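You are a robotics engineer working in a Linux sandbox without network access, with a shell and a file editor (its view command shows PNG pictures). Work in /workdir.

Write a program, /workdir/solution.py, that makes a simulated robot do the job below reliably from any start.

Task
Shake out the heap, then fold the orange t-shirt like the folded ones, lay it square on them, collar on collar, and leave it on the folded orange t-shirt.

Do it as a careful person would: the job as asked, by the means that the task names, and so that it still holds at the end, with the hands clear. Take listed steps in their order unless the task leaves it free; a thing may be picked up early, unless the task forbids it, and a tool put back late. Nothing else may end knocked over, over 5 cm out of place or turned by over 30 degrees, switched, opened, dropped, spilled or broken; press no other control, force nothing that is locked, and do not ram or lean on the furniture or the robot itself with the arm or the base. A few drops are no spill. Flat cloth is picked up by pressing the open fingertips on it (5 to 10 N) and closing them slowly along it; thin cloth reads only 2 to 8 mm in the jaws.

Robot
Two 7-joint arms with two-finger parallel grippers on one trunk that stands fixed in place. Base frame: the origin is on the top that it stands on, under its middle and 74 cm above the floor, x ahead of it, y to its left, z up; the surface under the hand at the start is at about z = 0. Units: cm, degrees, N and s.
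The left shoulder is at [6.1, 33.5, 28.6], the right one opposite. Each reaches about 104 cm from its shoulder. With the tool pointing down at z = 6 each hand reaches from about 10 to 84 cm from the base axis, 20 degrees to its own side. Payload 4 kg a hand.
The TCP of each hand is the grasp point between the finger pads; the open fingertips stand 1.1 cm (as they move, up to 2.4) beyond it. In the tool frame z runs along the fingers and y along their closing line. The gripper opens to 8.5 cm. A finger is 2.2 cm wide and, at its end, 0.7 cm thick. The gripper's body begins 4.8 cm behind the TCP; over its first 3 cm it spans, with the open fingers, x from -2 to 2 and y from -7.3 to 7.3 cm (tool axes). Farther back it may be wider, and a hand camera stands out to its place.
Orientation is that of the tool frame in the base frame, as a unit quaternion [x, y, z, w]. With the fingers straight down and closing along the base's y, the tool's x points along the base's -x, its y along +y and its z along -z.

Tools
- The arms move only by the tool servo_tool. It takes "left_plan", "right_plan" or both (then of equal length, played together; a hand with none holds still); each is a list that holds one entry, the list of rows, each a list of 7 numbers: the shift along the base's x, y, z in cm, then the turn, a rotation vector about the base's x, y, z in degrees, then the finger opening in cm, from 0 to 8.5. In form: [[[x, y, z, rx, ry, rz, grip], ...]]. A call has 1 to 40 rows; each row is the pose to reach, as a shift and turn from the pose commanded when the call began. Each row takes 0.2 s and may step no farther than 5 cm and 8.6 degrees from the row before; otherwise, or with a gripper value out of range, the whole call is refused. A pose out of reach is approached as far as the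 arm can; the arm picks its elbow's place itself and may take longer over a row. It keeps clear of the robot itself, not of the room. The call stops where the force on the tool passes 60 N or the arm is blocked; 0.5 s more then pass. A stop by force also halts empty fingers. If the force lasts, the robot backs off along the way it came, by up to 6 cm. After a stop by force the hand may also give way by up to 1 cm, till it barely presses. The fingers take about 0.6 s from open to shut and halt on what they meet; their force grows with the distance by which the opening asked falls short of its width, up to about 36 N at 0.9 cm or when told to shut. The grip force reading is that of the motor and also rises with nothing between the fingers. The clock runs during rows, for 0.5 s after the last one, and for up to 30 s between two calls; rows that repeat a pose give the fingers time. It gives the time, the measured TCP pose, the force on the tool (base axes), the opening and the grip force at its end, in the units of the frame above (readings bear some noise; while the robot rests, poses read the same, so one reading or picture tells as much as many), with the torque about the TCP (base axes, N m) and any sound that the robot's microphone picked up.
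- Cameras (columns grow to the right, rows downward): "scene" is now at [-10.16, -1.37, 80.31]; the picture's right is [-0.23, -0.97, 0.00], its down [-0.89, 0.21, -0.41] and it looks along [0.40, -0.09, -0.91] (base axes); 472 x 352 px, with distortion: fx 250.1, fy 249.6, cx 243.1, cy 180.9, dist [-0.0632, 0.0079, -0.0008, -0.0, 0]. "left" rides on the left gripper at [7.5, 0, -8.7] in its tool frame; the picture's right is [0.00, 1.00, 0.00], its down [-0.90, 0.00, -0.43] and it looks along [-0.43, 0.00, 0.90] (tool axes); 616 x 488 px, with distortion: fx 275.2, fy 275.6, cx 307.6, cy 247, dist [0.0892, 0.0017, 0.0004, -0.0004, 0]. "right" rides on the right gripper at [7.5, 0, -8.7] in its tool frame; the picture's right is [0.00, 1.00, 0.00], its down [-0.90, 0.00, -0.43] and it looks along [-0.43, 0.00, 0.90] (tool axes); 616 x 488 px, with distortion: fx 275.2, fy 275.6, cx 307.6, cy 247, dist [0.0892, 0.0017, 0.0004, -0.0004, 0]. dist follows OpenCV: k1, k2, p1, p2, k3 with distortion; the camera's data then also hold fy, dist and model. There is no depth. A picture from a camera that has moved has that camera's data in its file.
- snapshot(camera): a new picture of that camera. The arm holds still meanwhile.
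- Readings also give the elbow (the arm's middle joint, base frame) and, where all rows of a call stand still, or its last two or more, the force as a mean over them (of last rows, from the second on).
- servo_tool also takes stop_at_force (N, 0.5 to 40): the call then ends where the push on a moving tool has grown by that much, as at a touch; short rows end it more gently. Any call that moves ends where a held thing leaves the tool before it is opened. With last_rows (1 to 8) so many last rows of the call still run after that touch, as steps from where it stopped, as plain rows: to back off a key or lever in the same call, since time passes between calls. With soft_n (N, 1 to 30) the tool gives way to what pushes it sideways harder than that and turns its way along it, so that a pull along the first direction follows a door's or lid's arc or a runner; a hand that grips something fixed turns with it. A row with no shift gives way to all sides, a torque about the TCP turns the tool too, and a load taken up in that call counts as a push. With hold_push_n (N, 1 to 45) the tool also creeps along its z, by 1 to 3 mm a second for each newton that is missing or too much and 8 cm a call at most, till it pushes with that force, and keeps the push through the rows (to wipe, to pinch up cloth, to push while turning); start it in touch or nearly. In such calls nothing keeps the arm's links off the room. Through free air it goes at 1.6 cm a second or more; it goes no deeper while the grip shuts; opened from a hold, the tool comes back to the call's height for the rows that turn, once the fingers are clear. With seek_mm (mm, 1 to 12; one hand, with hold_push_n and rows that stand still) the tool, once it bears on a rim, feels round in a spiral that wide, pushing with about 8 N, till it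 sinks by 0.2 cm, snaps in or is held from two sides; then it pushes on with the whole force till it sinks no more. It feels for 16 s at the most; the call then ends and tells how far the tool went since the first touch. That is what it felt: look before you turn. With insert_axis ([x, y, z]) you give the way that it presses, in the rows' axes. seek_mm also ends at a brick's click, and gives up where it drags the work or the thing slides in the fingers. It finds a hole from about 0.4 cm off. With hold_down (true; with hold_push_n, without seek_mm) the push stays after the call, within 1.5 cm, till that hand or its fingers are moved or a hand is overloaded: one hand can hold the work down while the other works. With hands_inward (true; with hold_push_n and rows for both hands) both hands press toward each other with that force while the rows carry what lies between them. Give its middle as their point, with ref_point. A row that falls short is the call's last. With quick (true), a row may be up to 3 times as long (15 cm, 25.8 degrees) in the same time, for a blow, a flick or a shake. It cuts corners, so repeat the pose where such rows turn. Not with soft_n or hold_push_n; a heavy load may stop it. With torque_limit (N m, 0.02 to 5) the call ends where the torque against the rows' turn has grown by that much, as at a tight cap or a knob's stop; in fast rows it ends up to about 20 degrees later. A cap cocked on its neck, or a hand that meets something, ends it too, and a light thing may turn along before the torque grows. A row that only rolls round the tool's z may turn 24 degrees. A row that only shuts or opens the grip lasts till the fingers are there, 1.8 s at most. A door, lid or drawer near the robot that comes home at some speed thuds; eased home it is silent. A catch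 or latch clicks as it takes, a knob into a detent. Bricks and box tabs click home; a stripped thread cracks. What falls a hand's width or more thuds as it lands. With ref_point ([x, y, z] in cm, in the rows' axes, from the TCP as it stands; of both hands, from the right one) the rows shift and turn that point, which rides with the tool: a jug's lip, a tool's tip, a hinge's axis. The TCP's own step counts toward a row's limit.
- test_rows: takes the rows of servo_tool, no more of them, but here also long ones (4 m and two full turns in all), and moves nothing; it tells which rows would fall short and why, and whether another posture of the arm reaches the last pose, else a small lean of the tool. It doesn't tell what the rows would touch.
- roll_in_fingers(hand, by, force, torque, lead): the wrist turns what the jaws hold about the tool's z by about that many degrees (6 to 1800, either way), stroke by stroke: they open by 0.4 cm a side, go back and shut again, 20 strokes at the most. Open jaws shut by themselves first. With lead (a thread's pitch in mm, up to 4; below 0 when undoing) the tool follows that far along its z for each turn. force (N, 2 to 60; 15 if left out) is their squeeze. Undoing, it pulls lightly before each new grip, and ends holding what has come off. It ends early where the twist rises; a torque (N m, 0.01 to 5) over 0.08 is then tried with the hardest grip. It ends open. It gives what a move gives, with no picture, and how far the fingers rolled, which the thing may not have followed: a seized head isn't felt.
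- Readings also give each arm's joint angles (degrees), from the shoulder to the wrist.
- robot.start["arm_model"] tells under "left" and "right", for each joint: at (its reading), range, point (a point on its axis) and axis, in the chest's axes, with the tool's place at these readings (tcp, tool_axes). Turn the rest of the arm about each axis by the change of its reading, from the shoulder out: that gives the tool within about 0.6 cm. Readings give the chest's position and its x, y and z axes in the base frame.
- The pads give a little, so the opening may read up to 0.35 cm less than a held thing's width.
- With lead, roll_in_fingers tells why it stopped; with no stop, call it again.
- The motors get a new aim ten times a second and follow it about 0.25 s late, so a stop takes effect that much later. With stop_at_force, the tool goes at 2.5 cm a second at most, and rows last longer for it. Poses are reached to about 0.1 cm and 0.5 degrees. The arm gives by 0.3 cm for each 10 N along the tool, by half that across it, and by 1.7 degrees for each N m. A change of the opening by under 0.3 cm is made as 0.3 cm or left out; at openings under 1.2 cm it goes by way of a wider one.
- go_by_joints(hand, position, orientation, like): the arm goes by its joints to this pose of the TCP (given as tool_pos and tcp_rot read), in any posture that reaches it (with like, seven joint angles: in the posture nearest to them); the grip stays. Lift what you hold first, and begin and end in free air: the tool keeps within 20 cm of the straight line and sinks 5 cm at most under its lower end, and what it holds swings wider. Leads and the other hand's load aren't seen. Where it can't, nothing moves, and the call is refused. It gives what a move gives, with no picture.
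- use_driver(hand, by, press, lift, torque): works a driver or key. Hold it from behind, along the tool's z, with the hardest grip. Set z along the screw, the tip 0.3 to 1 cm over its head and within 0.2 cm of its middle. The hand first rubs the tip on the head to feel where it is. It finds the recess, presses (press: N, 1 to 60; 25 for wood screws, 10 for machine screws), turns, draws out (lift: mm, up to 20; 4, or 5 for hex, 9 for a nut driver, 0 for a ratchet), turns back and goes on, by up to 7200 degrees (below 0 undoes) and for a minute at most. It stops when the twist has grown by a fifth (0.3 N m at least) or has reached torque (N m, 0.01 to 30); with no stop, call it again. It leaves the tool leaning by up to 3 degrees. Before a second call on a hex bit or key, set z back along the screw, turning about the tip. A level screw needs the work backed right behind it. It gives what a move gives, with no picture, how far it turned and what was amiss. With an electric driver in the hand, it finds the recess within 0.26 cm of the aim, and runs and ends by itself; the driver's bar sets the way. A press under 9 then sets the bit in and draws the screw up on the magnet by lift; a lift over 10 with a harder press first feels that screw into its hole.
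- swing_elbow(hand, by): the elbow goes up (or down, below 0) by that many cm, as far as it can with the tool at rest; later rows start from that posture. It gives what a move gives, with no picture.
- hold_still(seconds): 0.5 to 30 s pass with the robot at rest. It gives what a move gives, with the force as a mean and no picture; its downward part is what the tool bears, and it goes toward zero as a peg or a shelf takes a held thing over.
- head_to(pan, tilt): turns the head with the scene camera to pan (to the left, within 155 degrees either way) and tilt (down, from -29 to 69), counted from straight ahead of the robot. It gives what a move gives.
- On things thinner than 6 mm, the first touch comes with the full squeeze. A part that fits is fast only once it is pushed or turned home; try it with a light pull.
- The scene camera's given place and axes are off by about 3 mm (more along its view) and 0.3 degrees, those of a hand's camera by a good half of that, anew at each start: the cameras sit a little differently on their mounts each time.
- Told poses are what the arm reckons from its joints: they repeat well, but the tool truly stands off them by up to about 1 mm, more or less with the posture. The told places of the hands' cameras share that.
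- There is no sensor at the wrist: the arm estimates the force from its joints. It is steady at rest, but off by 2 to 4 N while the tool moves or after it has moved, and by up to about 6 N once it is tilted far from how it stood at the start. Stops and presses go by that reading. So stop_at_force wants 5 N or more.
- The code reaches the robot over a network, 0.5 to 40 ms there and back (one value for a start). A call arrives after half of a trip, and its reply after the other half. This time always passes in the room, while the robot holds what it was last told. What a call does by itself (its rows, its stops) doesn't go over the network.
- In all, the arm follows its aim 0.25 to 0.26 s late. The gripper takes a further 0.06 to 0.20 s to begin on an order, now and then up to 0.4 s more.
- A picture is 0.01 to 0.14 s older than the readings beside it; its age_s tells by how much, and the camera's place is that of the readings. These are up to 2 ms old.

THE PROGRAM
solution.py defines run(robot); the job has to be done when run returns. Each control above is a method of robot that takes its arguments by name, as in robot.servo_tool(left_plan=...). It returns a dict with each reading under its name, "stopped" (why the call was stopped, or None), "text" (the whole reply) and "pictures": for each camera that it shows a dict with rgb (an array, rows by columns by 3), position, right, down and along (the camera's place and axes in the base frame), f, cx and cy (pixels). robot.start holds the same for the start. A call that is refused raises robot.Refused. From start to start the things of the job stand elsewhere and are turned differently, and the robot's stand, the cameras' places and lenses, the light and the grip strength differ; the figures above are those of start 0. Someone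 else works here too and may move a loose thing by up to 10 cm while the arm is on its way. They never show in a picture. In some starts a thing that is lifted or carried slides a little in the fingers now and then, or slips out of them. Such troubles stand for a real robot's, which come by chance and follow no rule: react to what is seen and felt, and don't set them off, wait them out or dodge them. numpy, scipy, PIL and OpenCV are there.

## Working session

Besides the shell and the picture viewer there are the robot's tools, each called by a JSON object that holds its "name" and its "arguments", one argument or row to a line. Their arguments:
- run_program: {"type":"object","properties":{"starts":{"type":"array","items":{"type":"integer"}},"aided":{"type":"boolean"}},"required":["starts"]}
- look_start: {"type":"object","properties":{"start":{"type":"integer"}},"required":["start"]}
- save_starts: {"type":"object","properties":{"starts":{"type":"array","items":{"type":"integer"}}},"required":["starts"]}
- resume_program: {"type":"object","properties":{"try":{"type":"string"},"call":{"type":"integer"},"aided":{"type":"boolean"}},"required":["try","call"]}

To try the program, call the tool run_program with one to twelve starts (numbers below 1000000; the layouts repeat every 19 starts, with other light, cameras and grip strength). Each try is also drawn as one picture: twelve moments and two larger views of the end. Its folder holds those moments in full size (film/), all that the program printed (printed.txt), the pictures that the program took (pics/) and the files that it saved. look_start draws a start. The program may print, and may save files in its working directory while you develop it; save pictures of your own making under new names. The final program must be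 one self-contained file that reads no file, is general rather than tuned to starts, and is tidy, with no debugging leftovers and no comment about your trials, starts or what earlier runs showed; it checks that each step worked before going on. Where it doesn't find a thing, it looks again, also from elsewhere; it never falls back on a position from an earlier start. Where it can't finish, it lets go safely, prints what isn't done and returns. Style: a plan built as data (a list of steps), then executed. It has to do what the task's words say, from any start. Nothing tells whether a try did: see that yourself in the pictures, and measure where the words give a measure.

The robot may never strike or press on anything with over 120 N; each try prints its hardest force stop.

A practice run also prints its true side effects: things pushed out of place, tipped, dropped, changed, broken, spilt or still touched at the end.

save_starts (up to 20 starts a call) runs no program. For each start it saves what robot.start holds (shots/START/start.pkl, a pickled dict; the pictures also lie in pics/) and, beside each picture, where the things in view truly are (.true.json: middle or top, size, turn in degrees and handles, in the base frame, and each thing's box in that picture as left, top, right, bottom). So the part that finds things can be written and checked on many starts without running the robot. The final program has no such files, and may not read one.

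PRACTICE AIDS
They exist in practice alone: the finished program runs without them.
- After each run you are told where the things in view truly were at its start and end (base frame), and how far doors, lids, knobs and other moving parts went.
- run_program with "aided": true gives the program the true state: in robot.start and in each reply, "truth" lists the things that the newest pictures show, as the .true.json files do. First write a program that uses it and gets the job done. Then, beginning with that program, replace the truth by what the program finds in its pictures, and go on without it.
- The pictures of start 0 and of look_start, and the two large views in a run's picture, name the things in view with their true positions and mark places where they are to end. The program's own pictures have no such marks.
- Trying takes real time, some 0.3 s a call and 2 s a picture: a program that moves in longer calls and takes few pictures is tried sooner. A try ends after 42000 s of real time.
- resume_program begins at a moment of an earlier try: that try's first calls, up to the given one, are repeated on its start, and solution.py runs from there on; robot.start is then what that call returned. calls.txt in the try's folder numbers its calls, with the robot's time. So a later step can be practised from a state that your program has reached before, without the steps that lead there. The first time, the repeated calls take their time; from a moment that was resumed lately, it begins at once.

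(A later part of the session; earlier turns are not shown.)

```bash
cd /workdir; cat dev/final.sh; dev/final.sh; wc solution.py; sed -n 1,330p solution.py
```

```text
#!/bin/bash
grep -v '#D$' /workdir/dev/sol.py | cat -s > /tmp/f.py
python3 - <<'P'
import re
s=open('/workdir/dev/sol.py').read()
s=''.join(l for l in s.splitlines(True) if not l.rstrip().endswith('#D'))
s=re.sub(r'\n{4,}','\n\n\n',s)
s=re.sub(r'\n{3,}(    )',r'\n\n\1',s)
open('/workdir/solution.py','w').write(s)
P
python3 -m py_compile /workdir/solution.py && wc /workdir/solution.py
 1056  6727 54336 /workdir/solution.py
 1056  6727 54336 solution.py
"""Shake out a heaped t-shirt, fold it like those on the pile and lay it square on them.

The shirt is brought into both hands by its sleeves, shaken and laid open, front up. It is then lifted
by its middle and laid down doubled, and at last lifted along one side and laid on the pile in an S,
which turns both sides under. Lengths are in cm.
"""
from collections import namedtuple

import cv2
import numpy as np
from scipy.spatial.transform import Rotation

HANDS = ("left", "right")
SIDE = {"left": 1, "right": -1}
OTHER = {"left": "right", "right": "left"}
AHEAD, LEFT, UP = np.eye(3)
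UPPER_ARM, FOREARM = 42.1, 31.4
HAND_LENGTH = 31.0                       # from the wrist to the TCP
WRIST_BEND = 100                         # degrees, with a margin
WRIST_REACH = (29.0, 68.0)               # from the shoulder, with a margin
HAND_CAMERA = np.array([7.5, 0.0, -8.7])
EASY_POSTURE = [0, 0, 0, 90, 0, 90, 0]
GRIP_DEPTH = 2.0                         # from the TCP to where held cloth leaves the fingers
PINCH_GAP = 4.5
DEEP_PINCH_GAP = 6.5                     # makes a pleat so high that all layers of the doubled shirt come up
ARM_GIVE = 0.05                          # how far a pushed hand stays off its aim, for each newton
EMPTY_GAP = 0.1
JAMMED_GAP = 3.0
DOUBLED_GAP = 0.5                        # the least gap round a fresh pleat of the doubled shirt
SETTLING = 0.08                          # by how much that gap may shrink as the shirt is lifted

# The shirt's pattern: u toward its left sleeve, v toward its collar, from the middle of the print.
HALF_OUTLINE = [(0, 16.3), (4, 17), (8, 19), (9.6, 17.4), (21.7, 12.5), (36.9, 2.9), (30.1, -10.1),
                (25, -9.3), (24, -17), (24, -47)]
OUTLINE = np.array(HALF_OUTLINE + [(-u, v) for u, v in HALF_OUTLINE[:0:-1]])
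STRIPES = [(-22, -17), (-33.5, -28)]     # on the front alone
PRINT_SIZE = (9.5, 2.1)                  # half its width and height
HEM_CORNER = np.array(HALF_OUTLINE[-1])
SLEEVE_TIP = np.array([36.9, 2.9])
SLEEVE_WAY = np.array([0.966, 0.26])     # the way that this corner points
SLEEVE_END = np.array([29.5, 2.0])       # a good hold lies beyond this in both u and v
COLLAR_TOP = 19.0
SIDE_FOLD = 13.75
CROSS_FOLD = -17.3
SIDE_HOLDS = (10.0, -14.8)               # where along the side fold the hands take the doubled shirt
PILE_HEIGHT = 3.7
FOLD_HEIGHT = 3.0                        # how high a fresh fold stands over the pile
PATTERN_CORNER = np.array([-60.0, -70.0])
PATTERN_SCALE = 4                        # pixels per cm
BARE, CLOTH, STRIPE, PRINT = range(4)

SHOW = (51, 4, 72)                       # where the hands hold the shirt up before the head
WORK_PLACE = 42.5                        # how far left of the pile's middle the shirt is spread
LONGEST_SPAN = 75
SLEEVE_SPAN = 61                         # the least span of a shirt held by the ends of its sleeves
MAX_ROUNDS = 8
MAX_SECONDS = 700                        # no new round is begun after this time

Pose = namedtuple("Pose", "point rot grip", defaults=(None, None, None))


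class Setback(Exception):
    """A step did not work; the plan is gone through afresh from how things are."""


def unit(vector):
    return np.asarray(vector, float) / np.linalg.norm(vector)


def level(vector):
    return np.asarray(vector, float) * (1, 1, 0)


def turned(vector, degrees):
    return Rotation.from_euler("z", degrees, degrees=True).apply(vector)


class Frame(namedtuple("Frame", "origin u v")):
    """A plane in the room, with the axes of the shirt's pattern."""

    def at(self, u, v, up=0.0):
        return self.origin + np.multiply.outer(u, self.u) + np.multiply.outer(v, self.v) + up * UP

    def grid(self, us, vs):
        return self.at(*np.meshgrid(us, vs))

    def place_of(self, point):
        return np.stack([(point - self.origin) @ self.u, (point - self.origin) @ self.v], -1)


# ---------------------------------------------------------------- seeing

def draw_pattern(half_width=99.0, bottom=-99.0):
    """The flat shirt as a map of BARE, CLOTH, STRIPE and PRINT, cut off at the given folds."""
    image = np.zeros((110 * PATTERN_SCALE, 120 * PATTERN_SCALE), np.uint8)
    cv2.fillPoly(image, [np.round((OUTLINE - PATTERN_CORNER) * PATTERN_SCALE).astype(np.int32)], CLOTH)
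    v, u = np.indices(image.shape) / PATTERN_SCALE + PATTERN_CORNER[::-1, None, None]
    for low, high in STRIPES:
        image[(v > low) & (v < high) & (image > 0)] = STRIPE
    image[(abs(u) < PRINT_SIZE[0]) & (abs(v) < PRINT_SIZE[1])] = PRINT
    image[(abs(u) > half_width) | (v < bottom)] = BARE
    return image


OPEN = draw_pattern()
DOUBLED = draw_pattern(bottom=CROSS_FOLD)
FOLDED = draw_pattern(SIDE_FOLD, CROSS_FOLD)


def pattern_at(pattern, places):
    index = np.round((places - PATTERN_CORNER) * PATTERN_SCALE).astype(int)
    return pattern[index[..., 1].clip(0, pattern.shape[0] - 1), index[..., 0].clip(0, pattern.shape[1] - 1)]


def hang_length(place):
    """How long the shirt hangs from this place."""
    return np.linalg.norm(OUTLINE - place, axis=1).max()


def colours(picture, points):
    """What the picture shows at a 2-D array of points in the room; black outside its view."""
    ray = points - picture["position"]
    depth = np.maximum(ray @ picture["along"], 1e-3)
    x, y = ray @ picture["right"] / depth, ray @ picture["down"] / depth
    k1, k2, p1, p2, k3 = picture["dist"]
    r = np.minimum(x * x + y * y, 3)
    gain = 1 + r * (k1 + r * (k2 + r * k3))
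    column = (x * gain + 2 * p1 * x * y + p2 * (r + 2 * x * x)) * picture["f"] + picture["cx"]
    row = (y * gain + 2 * p2 * x * y + p1 * (r + 2 * y * y)) * picture["fy"] + picture["cy"]
    column[r >= 3] = -9
    return cv2.remap(picture["rgb"], column.astype(np.float32), row.astype(np.float32),
                     cv2.INTER_LINEAR).astype(np.float32)


def is_orange(rgb):
    red, green, blue = np.moveaxis(rgb + 4, -1, 0)
    return (red > 1.42 * green) & (green > 1.3 * blue) & (red > 60)


def over_pile(pile, points, margin):
    u, v = np.moveaxis(pile.place_of(points), -1, 0)
    return (abs(u) < SIDE_FOLD + margin) & (v > CROSS_FOLD - margin) & (v < COLLAR_TOP + margin)


def before_pile(pile, picture, points, margin=2.5):
    """Which of the points have the pile behind them, as the picture's camera sees them."""
    ray = points - picture["position"]
    ray = ray / np.minimum(ray[..., 2:], -1e-3)
    return np.any([over_pile(pile, picture["position"] + ray * (z - picture["position"][2]), margin)
                   for z in (0, PILE_HEIGHT)], axis=0)


def evidence(picture, points, pile=None):
    """1 where orange cloth shows, -1 where something else does; 0 if dark, out of view or maybe the pile."""
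    rgb = colours(picture, points)
    orange = 1 if pile is None else ~before_pile(pile, picture, points, 1.5)
    return np.where(is_orange(rgb), orange, np.where(rgb[..., 0] > 85, -1, 0)).astype(np.float32)


def window(half, scale):
    return np.stack(np.meshgrid(*(np.arange(-size * scale, size * scale + 1) / scale for size in half)), -1)


def correlate(image, kernel):
    return cv2.matchTemplate(image.astype(np.float32), kernel.astype(np.float32), cv2.TM_CCORR)


def slide(fit, guess, centre, half, slack, turns, scale):
    """Shift and turn a level frame till its window, centre +- half, has the best score in the map fit(points)."""
    us, vs = np.moveaxis(window(np.add(half, slack), scale), -1, 0)
    best = (guess, -1.0)
    for degrees in turns:
        frame = Frame(guess.at(*centre), turned(guess.u, degrees), turned(guess.v, degrees))
        _, score, _, spot = cv2.minMaxLoc(cv2.GaussianBlur(fit(frame.at(us, vs)), (3, 3), 0))
        if score > best[1]:
            best = (frame._replace(origin=frame.at(*(np.array(spot) / scale - slack - centre))), score)
    return best


def match(picture, pattern, guess, centre, half, slack, turns, pile=None, scale=2):
    """The frame in which a window of the pattern fits, and the share that agrees less that which does not.

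    If the pile is given, half of the window may be hidden or lie over it at no cost.
    """
    wanted = np.choose(pattern_at(pattern, window(half, scale) + centre), [-1, 1, -1, 0])
    least = float(abs(wanted).sum()) * (1 if pile is None else 0.5)

    def fit(points):
        seen = evidence(picture, points, pile)
        return correlate(seen, wanted) / np.maximum(correlate(abs(seen), abs(wanted)), least)

    return slide(fit, guess, np.array(centre), half, slack, turns, scale)


def match_pile(picture, guess, slack, turn):
    rough, _ = match(picture, FOLDED, guess, (0.0, 1.0), (18, 22), slack, range(-turn, turn + 1, 5), scale=1)
    return match(picture, FOLDED, rough, (0.0, 1.0), (18, 22), 2, np.arange(-3.5, 3.6, 0.7), scale=4)


def match_print(picture, guess, slack):
    """The frame that has the dark print in its middle, and how clearly that shows."""
    inside = pattern_at(OPEN, window((12, 4), 4)) == PRINT
    wanted = inside - inside.mean()

    def fit(points):
        red = colours(picture, points)[..., 0]
        dark = np.clip((1 - red / max(1, np.percentile(red, 65)) - 0.1) / 0.25, 0, 1)
        return correlate(dark, wanted / abs(wanted).sum())

    return slide(fit, guess, np.zeros(2), (12, 4), slack, np.arange(-10, 10.1, 1), 4)


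def frames_apart(one, other):
    """How far apart two frames put the corners of a folded shirt."""
    corners = np.meshgrid([-SIDE_FOLD, SIDE_FOLD], [CROSS_FOLD, COLLAR_TOP])
    return np.linalg.norm(level(one.at(*corners) - other.at(*corners)), axis=-1).max()


def overhang(picture, pile, margin):
    """The area of orange or white cloth that shows farther than margin beyond the pile's edges."""
    points = pile.at(*np.moveaxis(window((40, 40), 4), -1, 0), FOLD_HEIGHT)
    rgb = colours(picture, points)
    table = np.median(rgb[over_pile(pile, points, 9) & ~over_pile(pile, points, 3)], axis=0)
    red, _, blue = np.moveaxis(rgb / (table + 1), -1, 0)
    cloth = (is_orange(rgb) | (blue > 1.35) & (blue > 1.2 * red)).astype(np.uint8)
    _, parts = cv2.connectedComponents(cv2.dilate(cloth, np.ones((4, 4))))
    joined = (cloth > 0) & np.isin(parts, parts[over_pile(pile, points, 0) & (cloth > 0)])
    return (joined & ~over_pile(pile, points, margin)).sum() / 16


def creases(picture, shirt):
    """The area of narrow shadows on top of the folded shirt, but for its rim, its print and its collar."""
    u, v = np.moveaxis(window((16, 20), 4), -1, 0)
    rgb = colours(picture, shirt.at(u, v))
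    disc = cv2.getStructuringElement(cv2.MORPH_ELLIPSE, (11, 11))
    light = cv2.GaussianBlur(rgb[..., :2].sum(-1), (0, 0), 1.2)
    shadow = light < 0.86 * cv2.morphologyEx(light, cv2.MORPH_CLOSE, disc)
    top = cv2.erode(cv2.morphologyEx(is_orange(rgb).astype(np.uint8), cv2.MORPH_CLOSE, disc), disc) > 0
    printed = (abs(u) < PRINT_SIZE[0] + 2) & (abs(v) < PRINT_SIZE[1] + 1.3)
    return (shadow & top & ~printed & (np.hypot(u, v - 18) > 10.5)).sum() / 16


def loose_cloth(picture, pile, centre, half, scale):
    """The largest stretch of orange beside the pile: its mask, and the table point of each pixel."""
    xs, ys = (np.arange(-size, size, 1 / scale) for size in half)
    points = Frame(level(centre) + 0.5 * UP, AHEAD, LEFT).grid(xs, ys)
    mask = is_orange(colours(picture, points)) & ~before_pile(pile, picture, points)
    mask = cv2.morphologyEx(mask.astype(np.uint8), cv2.MORPH_OPEN, np.ones((scale, scale), np.uint8))
    _, parts = cv2.connectedComponents(cv2.dilate(mask, np.ones((7 * scale, 7 * scale), np.uint8)))
    sizes = np.bincount(parts[mask > 0], minlength=2)
    return mask * (parts == max(1, sizes.argmax())), points


def outer_corner(mask, points, scale, merit, inset):
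    """A point just inside that place of the outline which has the highest merit."""
    outlines, _ = cv2.findContours(mask.astype(np.uint8), cv2.RETR_EXTERNAL, cv2.CHAIN_APPROX_NONE)
    outlines = [outline[:, 0] for outline in outlines if cv2.contourArea(outline) > 12 * scale ** 2]
    inside = points[cv2.distanceTransform(mask.astype(np.uint8), cv2.DIST_L2, 5) > inset * scale]
    if not outlines or not len(inside):
        return None
    columns, rows = np.vstack(outlines).T
    corner = points[rows, columns][merit[rows, columns].argmax()]
    return level(inside[np.linalg.norm(inside - corner, axis=1).argmin()])


def heap_shape(mask, points, scale):
    """The middle of a heap's bulk, and for each pixel how far and slender it sticks out from there."""
    disc = cv2.getStructuringElement(cv2.MORPH_ELLIPSE, (11 * scale + 1,) * 2)
    bulk = cv2.morphologyEx(mask.astype(np.uint8), cv2.MORPH_CLOSE, disc)
    depth = cv2.distanceTransform(bulk, cv2.DIST_L2, 5)
    middle = level(points[depth >= 0.7 * depth.max()].mean(0))
    stoutness = cv2.GaussianBlur(bulk.astype(np.float32), (0, 0), 5 * scale)
    return middle, np.linalg.norm(points - middle, axis=2) - 25 * stoutness


def hanging_tip(pictures, top, pile):
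    """The lowest tip of what hangs from top: where the outlines in all the pictures meet."""
    offsets = np.arange(-14.0, 14.1, 0.8)
    x, y = (a.ravel() for a in np.meshgrid(offsets, offsets))
    heights = np.arange(9.0, top[2] - 6, 0.7)
    points = level(top) + np.stack(np.broadcast_arrays(x, y, heights[:, None]), -1)
    votes = np.array([evidence(picture, points, pile) for picture in pictures])
    solid = (votes.min(0) >= 0) & (votes.sum(0) >= 2)
    runs = np.flatnonzero(np.convolve(solid.sum(1) >= 2, np.ones(8), "valid") == 8)
    if not len(runs):
        return None
    near_tip = slice(runs[0] + 1, runs[0] + 4)
    return level(points[near_tip][solid[near_tip]].mean(0)) + UP * heights[runs[0]]


def sharpened_tip(pictures, tip):
    """Where the rays to the cloth's lowest point cross, in close pictures taken level with the tip."""
    normal, moment = 0.002 * np.eye(3), 0.002 * tip
    for picture in pictures:
        across = unit(np.cross(tip - picture["position"], UP))
        points = Frame(tip, across, UP).grid(np.arange(-10, 10, 0.15), np.arange(-4, 6, 0.15))
        mask = cv2.morphologyEx(is_orange(colours(picture, points)).astype(np.uint8), cv2.MORPH_OPEN, np.ones((3, 3)))
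        _, parts = cv2.connectedComponents(mask)
        hanging = points[np.isin(parts, parts[-1][mask[-1] > 0])]
        if len(hanging):
            lowest = hanging[hanging[:, 2].argmin()]
            end = hanging[np.linalg.norm((hanging - lowest) * (1, 1, 2.5), axis=1) < 3]
            ray = unit(level(end.mean(0)) + UP * lowest[2] - picture["position"])
            off_ray = np.eye(3) - np.outer(ray, ray)
            normal, moment = normal + off_ray, moment + off_ray @ picture["position"]
    return np.linalg.solve(normal, moment)


def ridge_sag(picture, left, right):
    """How far the top of the cloth between the hands sags in the middle."""
    span = np.linalg.norm(right - left)
    shares, depths = np.linspace(0.2, 0.8, 25), np.arange(-6, 30, 0.25)
    seen = is_orange(colours(picture, Frame(left, unit(right - left), -UP).grid(shares * span, depths)))
    solid = cv2.erode(seen.astype(np.uint8), np.ones((5, 1), np.uint8)) > 0
    tops = np.where(solid.any(0), depths[solid.argmax(0)] - 0.5, depths[-1])
    return float(np.percentile(tops / (4 * shares * (1 - shares)), 35))


def lowest_corner(picture, pile, left, right):
    """How far from the left hand and how deep the lowest corner of the cloth between the hands hangs."""
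    along, depth = np.meshgrid(np.arange(0, np.linalg.norm(right - left), 0.5), np.arange(0, 55, 0.5))
    points = Frame(left, unit(right - left), -UP).at(along, depth)
    seen = is_orange(colours(picture, points)) & ~before_pile(pile, picture, points)
    _, parts = cv2.connectedComponents(cv2.morphologyEx(seen.astype(np.uint8), cv2.MORPH_OPEN, np.ones((4, 4))))
    cloth = parts == max(1, np.bincount(parts[parts > 0], minlength=2).argmax())
    if not cloth.any():
        raise Setback("the shirt is not in sight")
    bottom = cloth & (depth > depth[cloth].max() - 2)
    return along[bottom].mean(), depth[bottom].max()
```

```bash
cd /workdir; sed -n 330,700p solution.py
```

```text
def flap_places(ends, span, side, along, depth):
    """The pattern's places on one of the two flaps that hang from the line between the held ends."""
    line = (ends[1] - ends[0]) / span
    down = side * unit([-line[1], line[0]])
    return ends[0] + along[..., None] * line + depth[..., None] * down


def hanging_look(ends, span, side, along, depth):
    """Where a shirt so held shows orange, with the given side's flap nearer to the camera."""
    near, far = (pattern_at(OPEN, flap_places(ends, span, k, along, depth)) for k in (side, -side))
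    kinds = np.where(near != BARE, near, far)
    front_shows = (near != BARE) == (side < 0)
    return (kinds != BARE) & ~((kinds == STRIPE) & front_shows)


def read_hold(picture, pile, left, right, sag, expected):
    """Which places of the pattern the two hands hold, and how well that explains the picture."""
    span = np.linalg.norm(right - left)
    along, depth = np.meshgrid(np.arange(-14, span + 14, 1.25), np.arange(0, 70, 1.25))
    droop = sag * np.maximum(0, 4 * along / span * (1 - along / span)) * np.maximum(0, 1 - depth / 35)
    points = Frame(left, unit(right - left), -UP).at(along, depth + droop)
    seen = is_orange(colours(picture, points))
    counts = ~(before_pile(pile, picture, points) & seen)
    along, depth, seen = along[counts], depth[counts], seen[counts]

    def surprise(ends):
        return sum(min(30, np.linalg.norm(end - expected[h])) for h, end in zip(HANDS, ends) if h in expected)

    def merit(ends, side):
        drawn = hanging_look(ends, span, side, along, depth)
        slack = np.linalg.norm(ends[1] - ends[0]) - span - 2
        doubt = min(surprise(ends), 22 + surprise(ends * (-1, 1))) if expected else 12 * (ends[0, 0] < ends[1, 0])
        return (drawn & seen).sum() / max(1, (drawn | seen).sum()) - 0.0006 * slack ** 2 - 0.0015 * doubt

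    def refined(score, ends, side):
        for step in (3, 1.5, 0.75):
            for _ in range(5):
                tries = [ends + step * way.reshape(2, 2) for way in np.vstack([np.eye(4), -np.eye(4)])]
                scores = [merit(other, side) for other in tries]
                if max(scores) <= score:
                    break
                score, ends = max(scores), tries[np.argmax(scores)]
        return score, ends, side

    marks = [(22.5, -45.5), (12, -45.5), (34, 2), (30, -8), (20, 11), (7.5, 17), (22, -25)]
    marks += [(-u, v) for u, v in marks]
    pairs = [np.array([a, b], float) for a in marks for b in marks]
    seeds = [(merit(ends, side), ends, side) for ends in pairs for side in (1, -1)
             if -8 < np.linalg.norm(ends[1] - ends[0]) - span < 14]
    if not seeds:
        return {}, 0.0
    seeds.sort(key=lambda seed: -seed[0])
    fits = [refined(*seed) for seed in seeds[:8]]
    score, ends, _ = max(fits, key=lambda fit: fit[0])
    return dict(zip(HANDS, ends)), score


# ---------------------------------------------------------------- moving

def fingertip(gap):
    """How far the fingertips stand beyond the TCP."""
    return float(np.interp(gap, [0, 2, 4, 6, 8.5], [2.4, 2.33, 2.14, 1.8, 1.1]))


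def tool_rotation(jaws, fingers):
    jaws = unit(jaws - fingers * (jaws @ fingers))
    return Rotation.from_matrix(np.stack([np.cross(jaws, fingers), jaws, fingers], 1))


def wrist_bend(wrist, fingers):
    """The angle between forearm and fingers, the wrist being there from the shoulder and the elbow up."""
    reach, line = np.linalg.norm(wrist), unit(wrist)
    angle = np.arccos(np.clip((reach ** 2 + FOREARM ** 2 - UPPER_ARM ** 2) / (2 * reach * FOREARM), -1, 1))
    forearm = line * np.cos(angle) + unit(line * line[2] - UP) * np.sin(angle)
    return np.degrees(np.arccos(np.clip(forearm @ fingers, -1, 1)))


class Arms:
    """Moves both hands through lists of poses and watches what they hold."""

    def __init__(self, robot):
        self.robot = robot
        self.state = robot.start
        self.shoulder = {h: np.array([6.05, 33.5 * SIDE[h], 28.6]) for h in HANDS}
        self.pose = {h: self.measured(h, 8.5) for h in HANDS}
        self.holding = set()

    def measured(self, hand, grip):
        return Pose(np.array(self.state[hand + "_tool_pos"]), Rotation.from_quat(self.state[hand + "_tcp_rot"]), grip)

    def tip(self, hand):
        pose = self.pose[hand]
        return pose.point + pose.rot.apply(UP) * GRIP_DEPTH

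    def span(self):
        return np.linalg.norm(self.tip("left") - self.tip("right"))

    def gap(self, hand):
        return self.state[hand + "_finger_gap"]

    def push(self, hand):
        return self.state[hand + "_contact_force"][2]

    def status(self):
        return f"{self.state['time_s']:.0f} s, jaws at {self.gap('left'):.2f} and {self.gap('right'):.2f} cm"

    def picture(self, camera):
        reply = self.robot.snapshot(camera=camera)
        picture = dict(reply["pictures"][camera])
        picture.update({key: np.array(picture[key]) for key in ("position", "right", "down", "along")})
        return picture

    def aim(self, hand, point, fingers=-UP, camera=None, grip=None, most_roll=180):
        """The pose at point whose fingers are as near to the given direction as the wrist allows."""
        line = point - self.shoulder[hand]
        far, fingers = np.linalg.norm(line), unit(fingers)
        least, most = (np.arccos(np.clip((far ** 2 + HAND_LENGTH ** 2 - reach ** 2) / (2 * far * HAND_LENGTH), -1, 1))
                       for reach in WRIST_REACH)
        across = unit(fingers - line * (fingers @ line) / far ** 2)
        for angle in np.linspace(np.clip(np.arccos(fingers @ line / far), least, most), least, 60):
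            fingers = unit(line) * np.cos(angle) + across * np.sin(angle)
            if wrist_bend(line - HAND_LENGTH * fingers, fingers) < WRIST_BEND:
                break
        easy = level(line - HAND_LENGTH * fingers)
        roll = 0 if camera is None else np.degrees(np.arctan2(np.cross(easy, camera)[2], easy @ camera))
        facing = turned(easy, np.clip(roll, -most_roll, most_roll))
        return Pose(point, tool_rotation(np.cross(facing, UP), fingers), grip)

    def bearing(self, hand, point, fingers, camera=None):
        """The like pose that has the held cloth at point."""
        pose = self.aim(hand, point - unit(fingers) * GRIP_DEPTH, fingers, camera, most_roll=120)
        return pose._replace(point=point - pose.rot.apply(UP) * GRIP_DEPTH)

    def flat_rotation(self, hand, point, camera):
        """A rotation with both fingertips level at point, the camera as near as may be to that side."""
        options = []
        for turn in range(-90, 91, 10):
            facing = turned(unit(level(camera)), turn)
            for lean in range(-44, 45, 4):
                fingers = facing * np.sin(np.radians(lean)) - UP * np.cos(np.radians(lean))
                reach = [np.linalg.norm(point + UP * z - HAND_LENGTH * fingers - self.shoulder[hand]) for z in (2, 10)]
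                strain = max(0, WRIST_REACH[0] - 1 - min(reach)) + max(0, max(reach) - WRIST_REACH[1] - 1)
                options.append((abs(turn) + 1.5 * abs(lean) + 100 * strain, facing, fingers))
        _, facing, fingers = min(options, key=lambda option: option[0])
        return tool_rotation(np.cross(facing, UP), fingers)

    def move(self, *ways, pace=4.8, turn=8.4):
        """Go through the ways, each a dict of Poses by hand; it may set its own "pace" or "rows"."""
        hands = [h for h in HANDS if any(h in way for way in ways)]
        rows = [{h: self.pose[h] for h in hands}]
        for way in ways:
            old = rows[-1]
            new = {h: Pose(*(a if b is None else b for a, b in zip(old[h], way.get(h, Pose())))) for h in hands}
            spin = {h: (new[h].rot * old[h].rot.inv()).as_rotvec() for h in hands}
            length = max(np.linalg.norm(new[h].point - old[h].point) for h in hands)
            angle = max(np.degrees(np.linalg.norm(spin[h])) for h in hands)
            count = int(np.ceil(max(way.get("rows", 1), length / way.get("pace", pace), angle / turn)))
            rows += [{h: Pose(old[h].point + (new[h].point - old[h].point) * share,
                              Rotation.from_rotvec(spin[h] * share) * old[h].rot, new[h].grip) for h in hands}
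                     for share in np.arange(1, count + 1) / count]
        for first in range(1, len(rows), 40):
            self.play(rows[first:first + 40], quick=pace > 4.8 or turn > 8.4)

    def play(self, rows, quick, restarts=3):
        """Run the rows; go on from the nearest one if a hand lags, or if loose cloth fell off a finger."""
        plans = {h + "_plan": [[[*map(float, row[h].point - self.pose[h].point),
                                 *map(float, (row[h].rot * self.pose[h].rot.inv()).as_rotvec(degrees=True)),
                                 float(row[h].grip)] for row in rows]] for h in rows[0]}
        self.state = self.robot.servo_tool(quick=quick, **plans)
        miss = 0.0
        for hand, goal in rows[-1].items():
            reached = self.measured(hand, goal.grip)
            off = np.linalg.norm(reached.point - goal.point)
            leeway = 1 + ARM_GIVE * max(0, self.push(hand))
            there = off < leeway and (reached.rot * goal.rot.inv()).magnitude() < 0.06 * leeway
            self.pose[hand] = goal if there and not self.state["stopped"] else reached
            miss = max(miss, off)
            if goal.grip > 1:
                self.holding.discard(hand)
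        lost = {h for h in self.holding if self.gap(h) < EMPTY_GAP}
        self.holding -= lost
        if lost:
            raise Setback("the shirt slipped out of the fingers")
        last = np.argmin([sum(np.linalg.norm(row[h].point - self.pose[h].point) for h in row) for row in rows])
        if self.state["stopped"]:
            if "left the tool" not in self.state["stopped"] or not restarts:
                raise Setback(self.state["stopped"])
            self.play(rows[last:], True, restarts - 1)
        elif miss > 4:
            if last == len(rows) - 1:
                raise Setback("a hand did not get to its place")
            self.play(rows[last + 1:], True, restarts)

    def swift(self, *ways):
        self.move(*ways, pace=9, turn=15)

    def carry(self, *ways):
        self.move(*ways, pace=7, turn=12)

    def wait(self, seconds):
        self.state = self.robot.hold_still(seconds=seconds)

    def unwind(self, hand, pose):
        """Take the hand to the pose with all its joints near the middle of their ranges."""
        try:
            self.state = self.robot.go_by_joints(hand=hand, position=pose.point.tolist(),
                                                 orientation=pose.rot.as_quat().tolist(), like=EASY_POSTURE)
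            self.pose[hand] = self.measured(hand, self.pose[hand].grip)
        except self.robot.Refused:
            self.swift({hand: pose})

    def ease(self, hand):
        """Unwind the arm where it stands, if its shoulder has drifted far round."""
        if np.abs(self.state[hand + "_joint angles"][:3]).max() > 125:
            self.unwind(hand, self.pose[hand])

    def risen(self, hand, height, grip):
        """The pose at this height over the hand's place, with its wrist at ease."""
        point, rot, _ = self.pose[hand]
        outward = unit(level(point - self.shoulder[hand]))
        return self.aim(hand, level(point) + UP * height, 0.3 * outward - UP, np.cross(UP, rot.apply(LEFT)), grip)

    def overhead(self, hand, target, height):
        """The pose that puts this hand's camera over the target."""
        camera = unit(unit(level(target - self.shoulder[hand])) + AHEAD)
        fingers = 0.18 * camera - UP
        rot = self.aim(hand, level(target) + UP * (height - 9) - camera * 6, fingers, camera).rot
        return self.aim(hand, level(target) + UP * height - rot.apply(HAND_CAMERA), fingers, camera, 8.5)

    def hover(self, hand, point, camera, height=20):
        """The pose before point from which the hand looks at it and then goes to pinch there."""
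        rot = self.flat_rotation(hand, point, camera)
        fingers = rot.apply(UP)
        return self.aim(hand, point + fingers * height / fingers[2], fingers, np.cross(UP, rot.apply(LEFT)), PINCH_GAP)

    def pinch(self, spots, *approach, opening=PINCH_GAP, forces=(8,), least=EMPTY_GAP):
        """Press the open fingertips on the cloth and close them along it; spots: point and camera side.

        A hand that got too little, or did not close, spreads its pleat out again and tries the next force.
        """
        rots = {h: self.flat_rotation(h, *spots[h]) for h in spots}
        sunk = {h: 0.03 * (forces[0] - 6) for h in spots}

        def touch(gap, up=0.0, **extra):
            return {**extra, **{h: Pose(spots[h][0] - rot.apply([0, 0, fingertip(gap)])
                                        + UP * (up - sunk[h] + abs(rot.apply(AHEAD)[2])), rot, gap)
                                for h, rot in rots.items()}}

        free = {h: self.push(h) for h in spots}
        gaps = np.linspace(opening, 0, round(opening / 1.4) + 1)
        ways = [*approach, touch(opening, 7), touch(opening, 2, rows=1), touch(opening, pace=1.05)]
        for force in forces:
            self.swift(*ways)
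            for _ in range(6):
                lacking = {h: force + free[h] - self.push(h) for h in rots}
                amiss = [h for h in rots if not -6 < lacking[h] < 3]
                if not amiss:
                    break
                for hand in amiss:
                    sunk[hand] += np.clip(lacking[hand] * 0.04, -1, 0.3)
                self.move(touch(opening))
            self.move(*map(touch, gaps[1:]))
            rots = {h: rot for h, rot in rots.items() if not least < self.gap(h) < JAMMED_GAP}
            if not rots:
                break
            ways = [touch(gap) for gap in gaps[-2::-1]]
        return self.took(*spots)

    def took(self, *hands):
        full = {h for h in hands if EMPTY_GAP < self.gap(h) < JAMMED_GAP}
        self.holding |= full
        return full == set(hands)

    def letting_go(self, hands, shift, gap=PINCH_GAP, start=None):
        """The ways that open these hands where they are and then draw them off the cloth."""
        start = start or self.pose
        return [{"rows": 3, **{h: Pose(grip=gap) for h in hands}},
                {"pace": 4.8, **{h: Pose(start[h].point + shift) for h in hands}}]


# ---------------------------------------------------------------- the job

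class Job:
    """The steps of the job and what they hand on to each other."""

    def __init__(self, robot):
        self.arms = Arms(robot)
        self.pile = None                 # the frame of the pile's top shirt
        self.shirt = None                # the frame of the shirt while it lies spread
        self.hold = {}                   # the places of the pattern that the hands hold
        self.cameras = {}                # the sides on which the hands' cameras ride while they carry it

    def beside_pile(self, x, offset):
        """The table point at this x that lies by offset to the left of the pile's middle line."""
        point = self.pile.at(offset, 0.0)
        return level(point + self.pile.v * (x - point[0]) / self.pile.v[0])

    def pair(self, x, y, z, span, lean=0.6, cameras=None, **extra):
        """Both hands side by side, span apart, their fingers leaning ahead."""
        way = dict(extra)
        for hand, side in SIDE.items():
            point = np.array([x, y + side * span / 2, z], float)
            point[2] = max(z, 2.5 + PILE_HEIGHT * over_pile(self.pile, point, 5))
            inward = 0.35 - 0.014 * max(0, side * point[1] - 42)
            way[hand] = self.arms.bearing(hand, point, AHEAD * lean - LEFT * side * inward - UP,
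                                          cameras and cameras[hand])
        return way

    def make_ready(self):
        """Leave the shirt in one hand at most, and bring the free hands up to where they see the table."""
        arms = self.arms
        arms.holding = set(sorted(h for h in arms.holding if arms.gap(h) > EMPTY_GAP)[:1])
        for hand in sorted(set(HANDS) - arms.holding):
            if arms.pose[hand].grip < 8.5 or arms.pose[hand].point[2] < 20:
                arms.swift(*arms.letting_go([hand], UP * max(0, 24 - arms.pose[hand].point[2])), {hand: Pose(grip=8.5)})
            arms.unwind(hand, arms.overhead(hand, np.array([44, 48.0 * SIDE[hand], 0]), 55))
        for hand in list(arms.holding):
            point = arms.pose[hand].point
            arms.carry({hand: Pose(point + UP * max(0, 25 - point[2]))})
            arms.unwind(hand, arms.aim(hand, np.array([42, point[1], 45]), 0.3 * AHEAD - UP))

    def find_pile(self):
        arms = self.arms
        if self.pile is not None:
            return
        anywhere = Frame(np.array([42, 0, PILE_HEIGHT]), LEFT, -AHEAD)
        for camera, pan in (("scene", 0), ("scene", -30), ("scene", 30), ("right", 30), ("left", 30)):
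            arms.robot.head_to(pan=pan, tilt=58)
            pile, score = match_pile(arms.picture(camera), anywhere, 55, 30)
            if score > 0.75:
                break
        else:
            raise Setback("the pile is not in sight")
        arms.swift({"right": arms.overhead("right", pile.at(0.0, 1.0), 58)})
        self.pile = pile
        self.track_pile(arms.picture("right"), 0)
        arms.robot.head_to(pan=8, tilt=41)

    def track_pile(self, picture, least):
        """Follow the pile if the picture shows that it has moved by more than least."""
        pile, score = match_pile(picture, self.pile, 13, 15)
        if score > 0.7 and frames_apart(pile, self.pile) > least:
            self.pile = pile

    def find_shirt(self):
        """The middle of the shirt where it lies beside the pile, or None."""
        best, most = None, 60
        for camera in (*HANDS, "scene"):
            mask, points = loose_cloth(self.arms.picture(camera), self.pile, np.array([35.0, 0, 0]), (42, 110), 1)
            if mask.sum() > most:
                best, most = level(points[mask > 0].mean(0)), mask.sum()
        return best

    def find_loose_end(self, hand, middle, inset):
        """A point on the end that sticks out farthest from the heap, seen twice alike from above."""
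        arms, spot, post = self.arms, None, middle
        for height in (55, 46, 46, 46):
            line = level(post - arms.shoulder[hand])
            post = post + unit(line) * max(0, 27 - np.linalg.norm(line))
            arms.swift({hand: arms.overhead(hand, post, height), OTHER[hand]: self.aside(OTHER[hand])})
            mask, points = loose_cloth(arms.picture(hand), self.pile, middle, (40, 45), 4)
            if not mask.any():
                return None
            middle, merit = heap_shape(mask, points, 4)
            before, spot = spot, outer_corner(mask, points, 4, merit + 0.1 * SIDE[hand] * points[..., 1], inset)
            if spot is None or before is not None and np.linalg.norm(spot - before) < 3:
                break
            post = (middle + spot) / 2
        return spot
```

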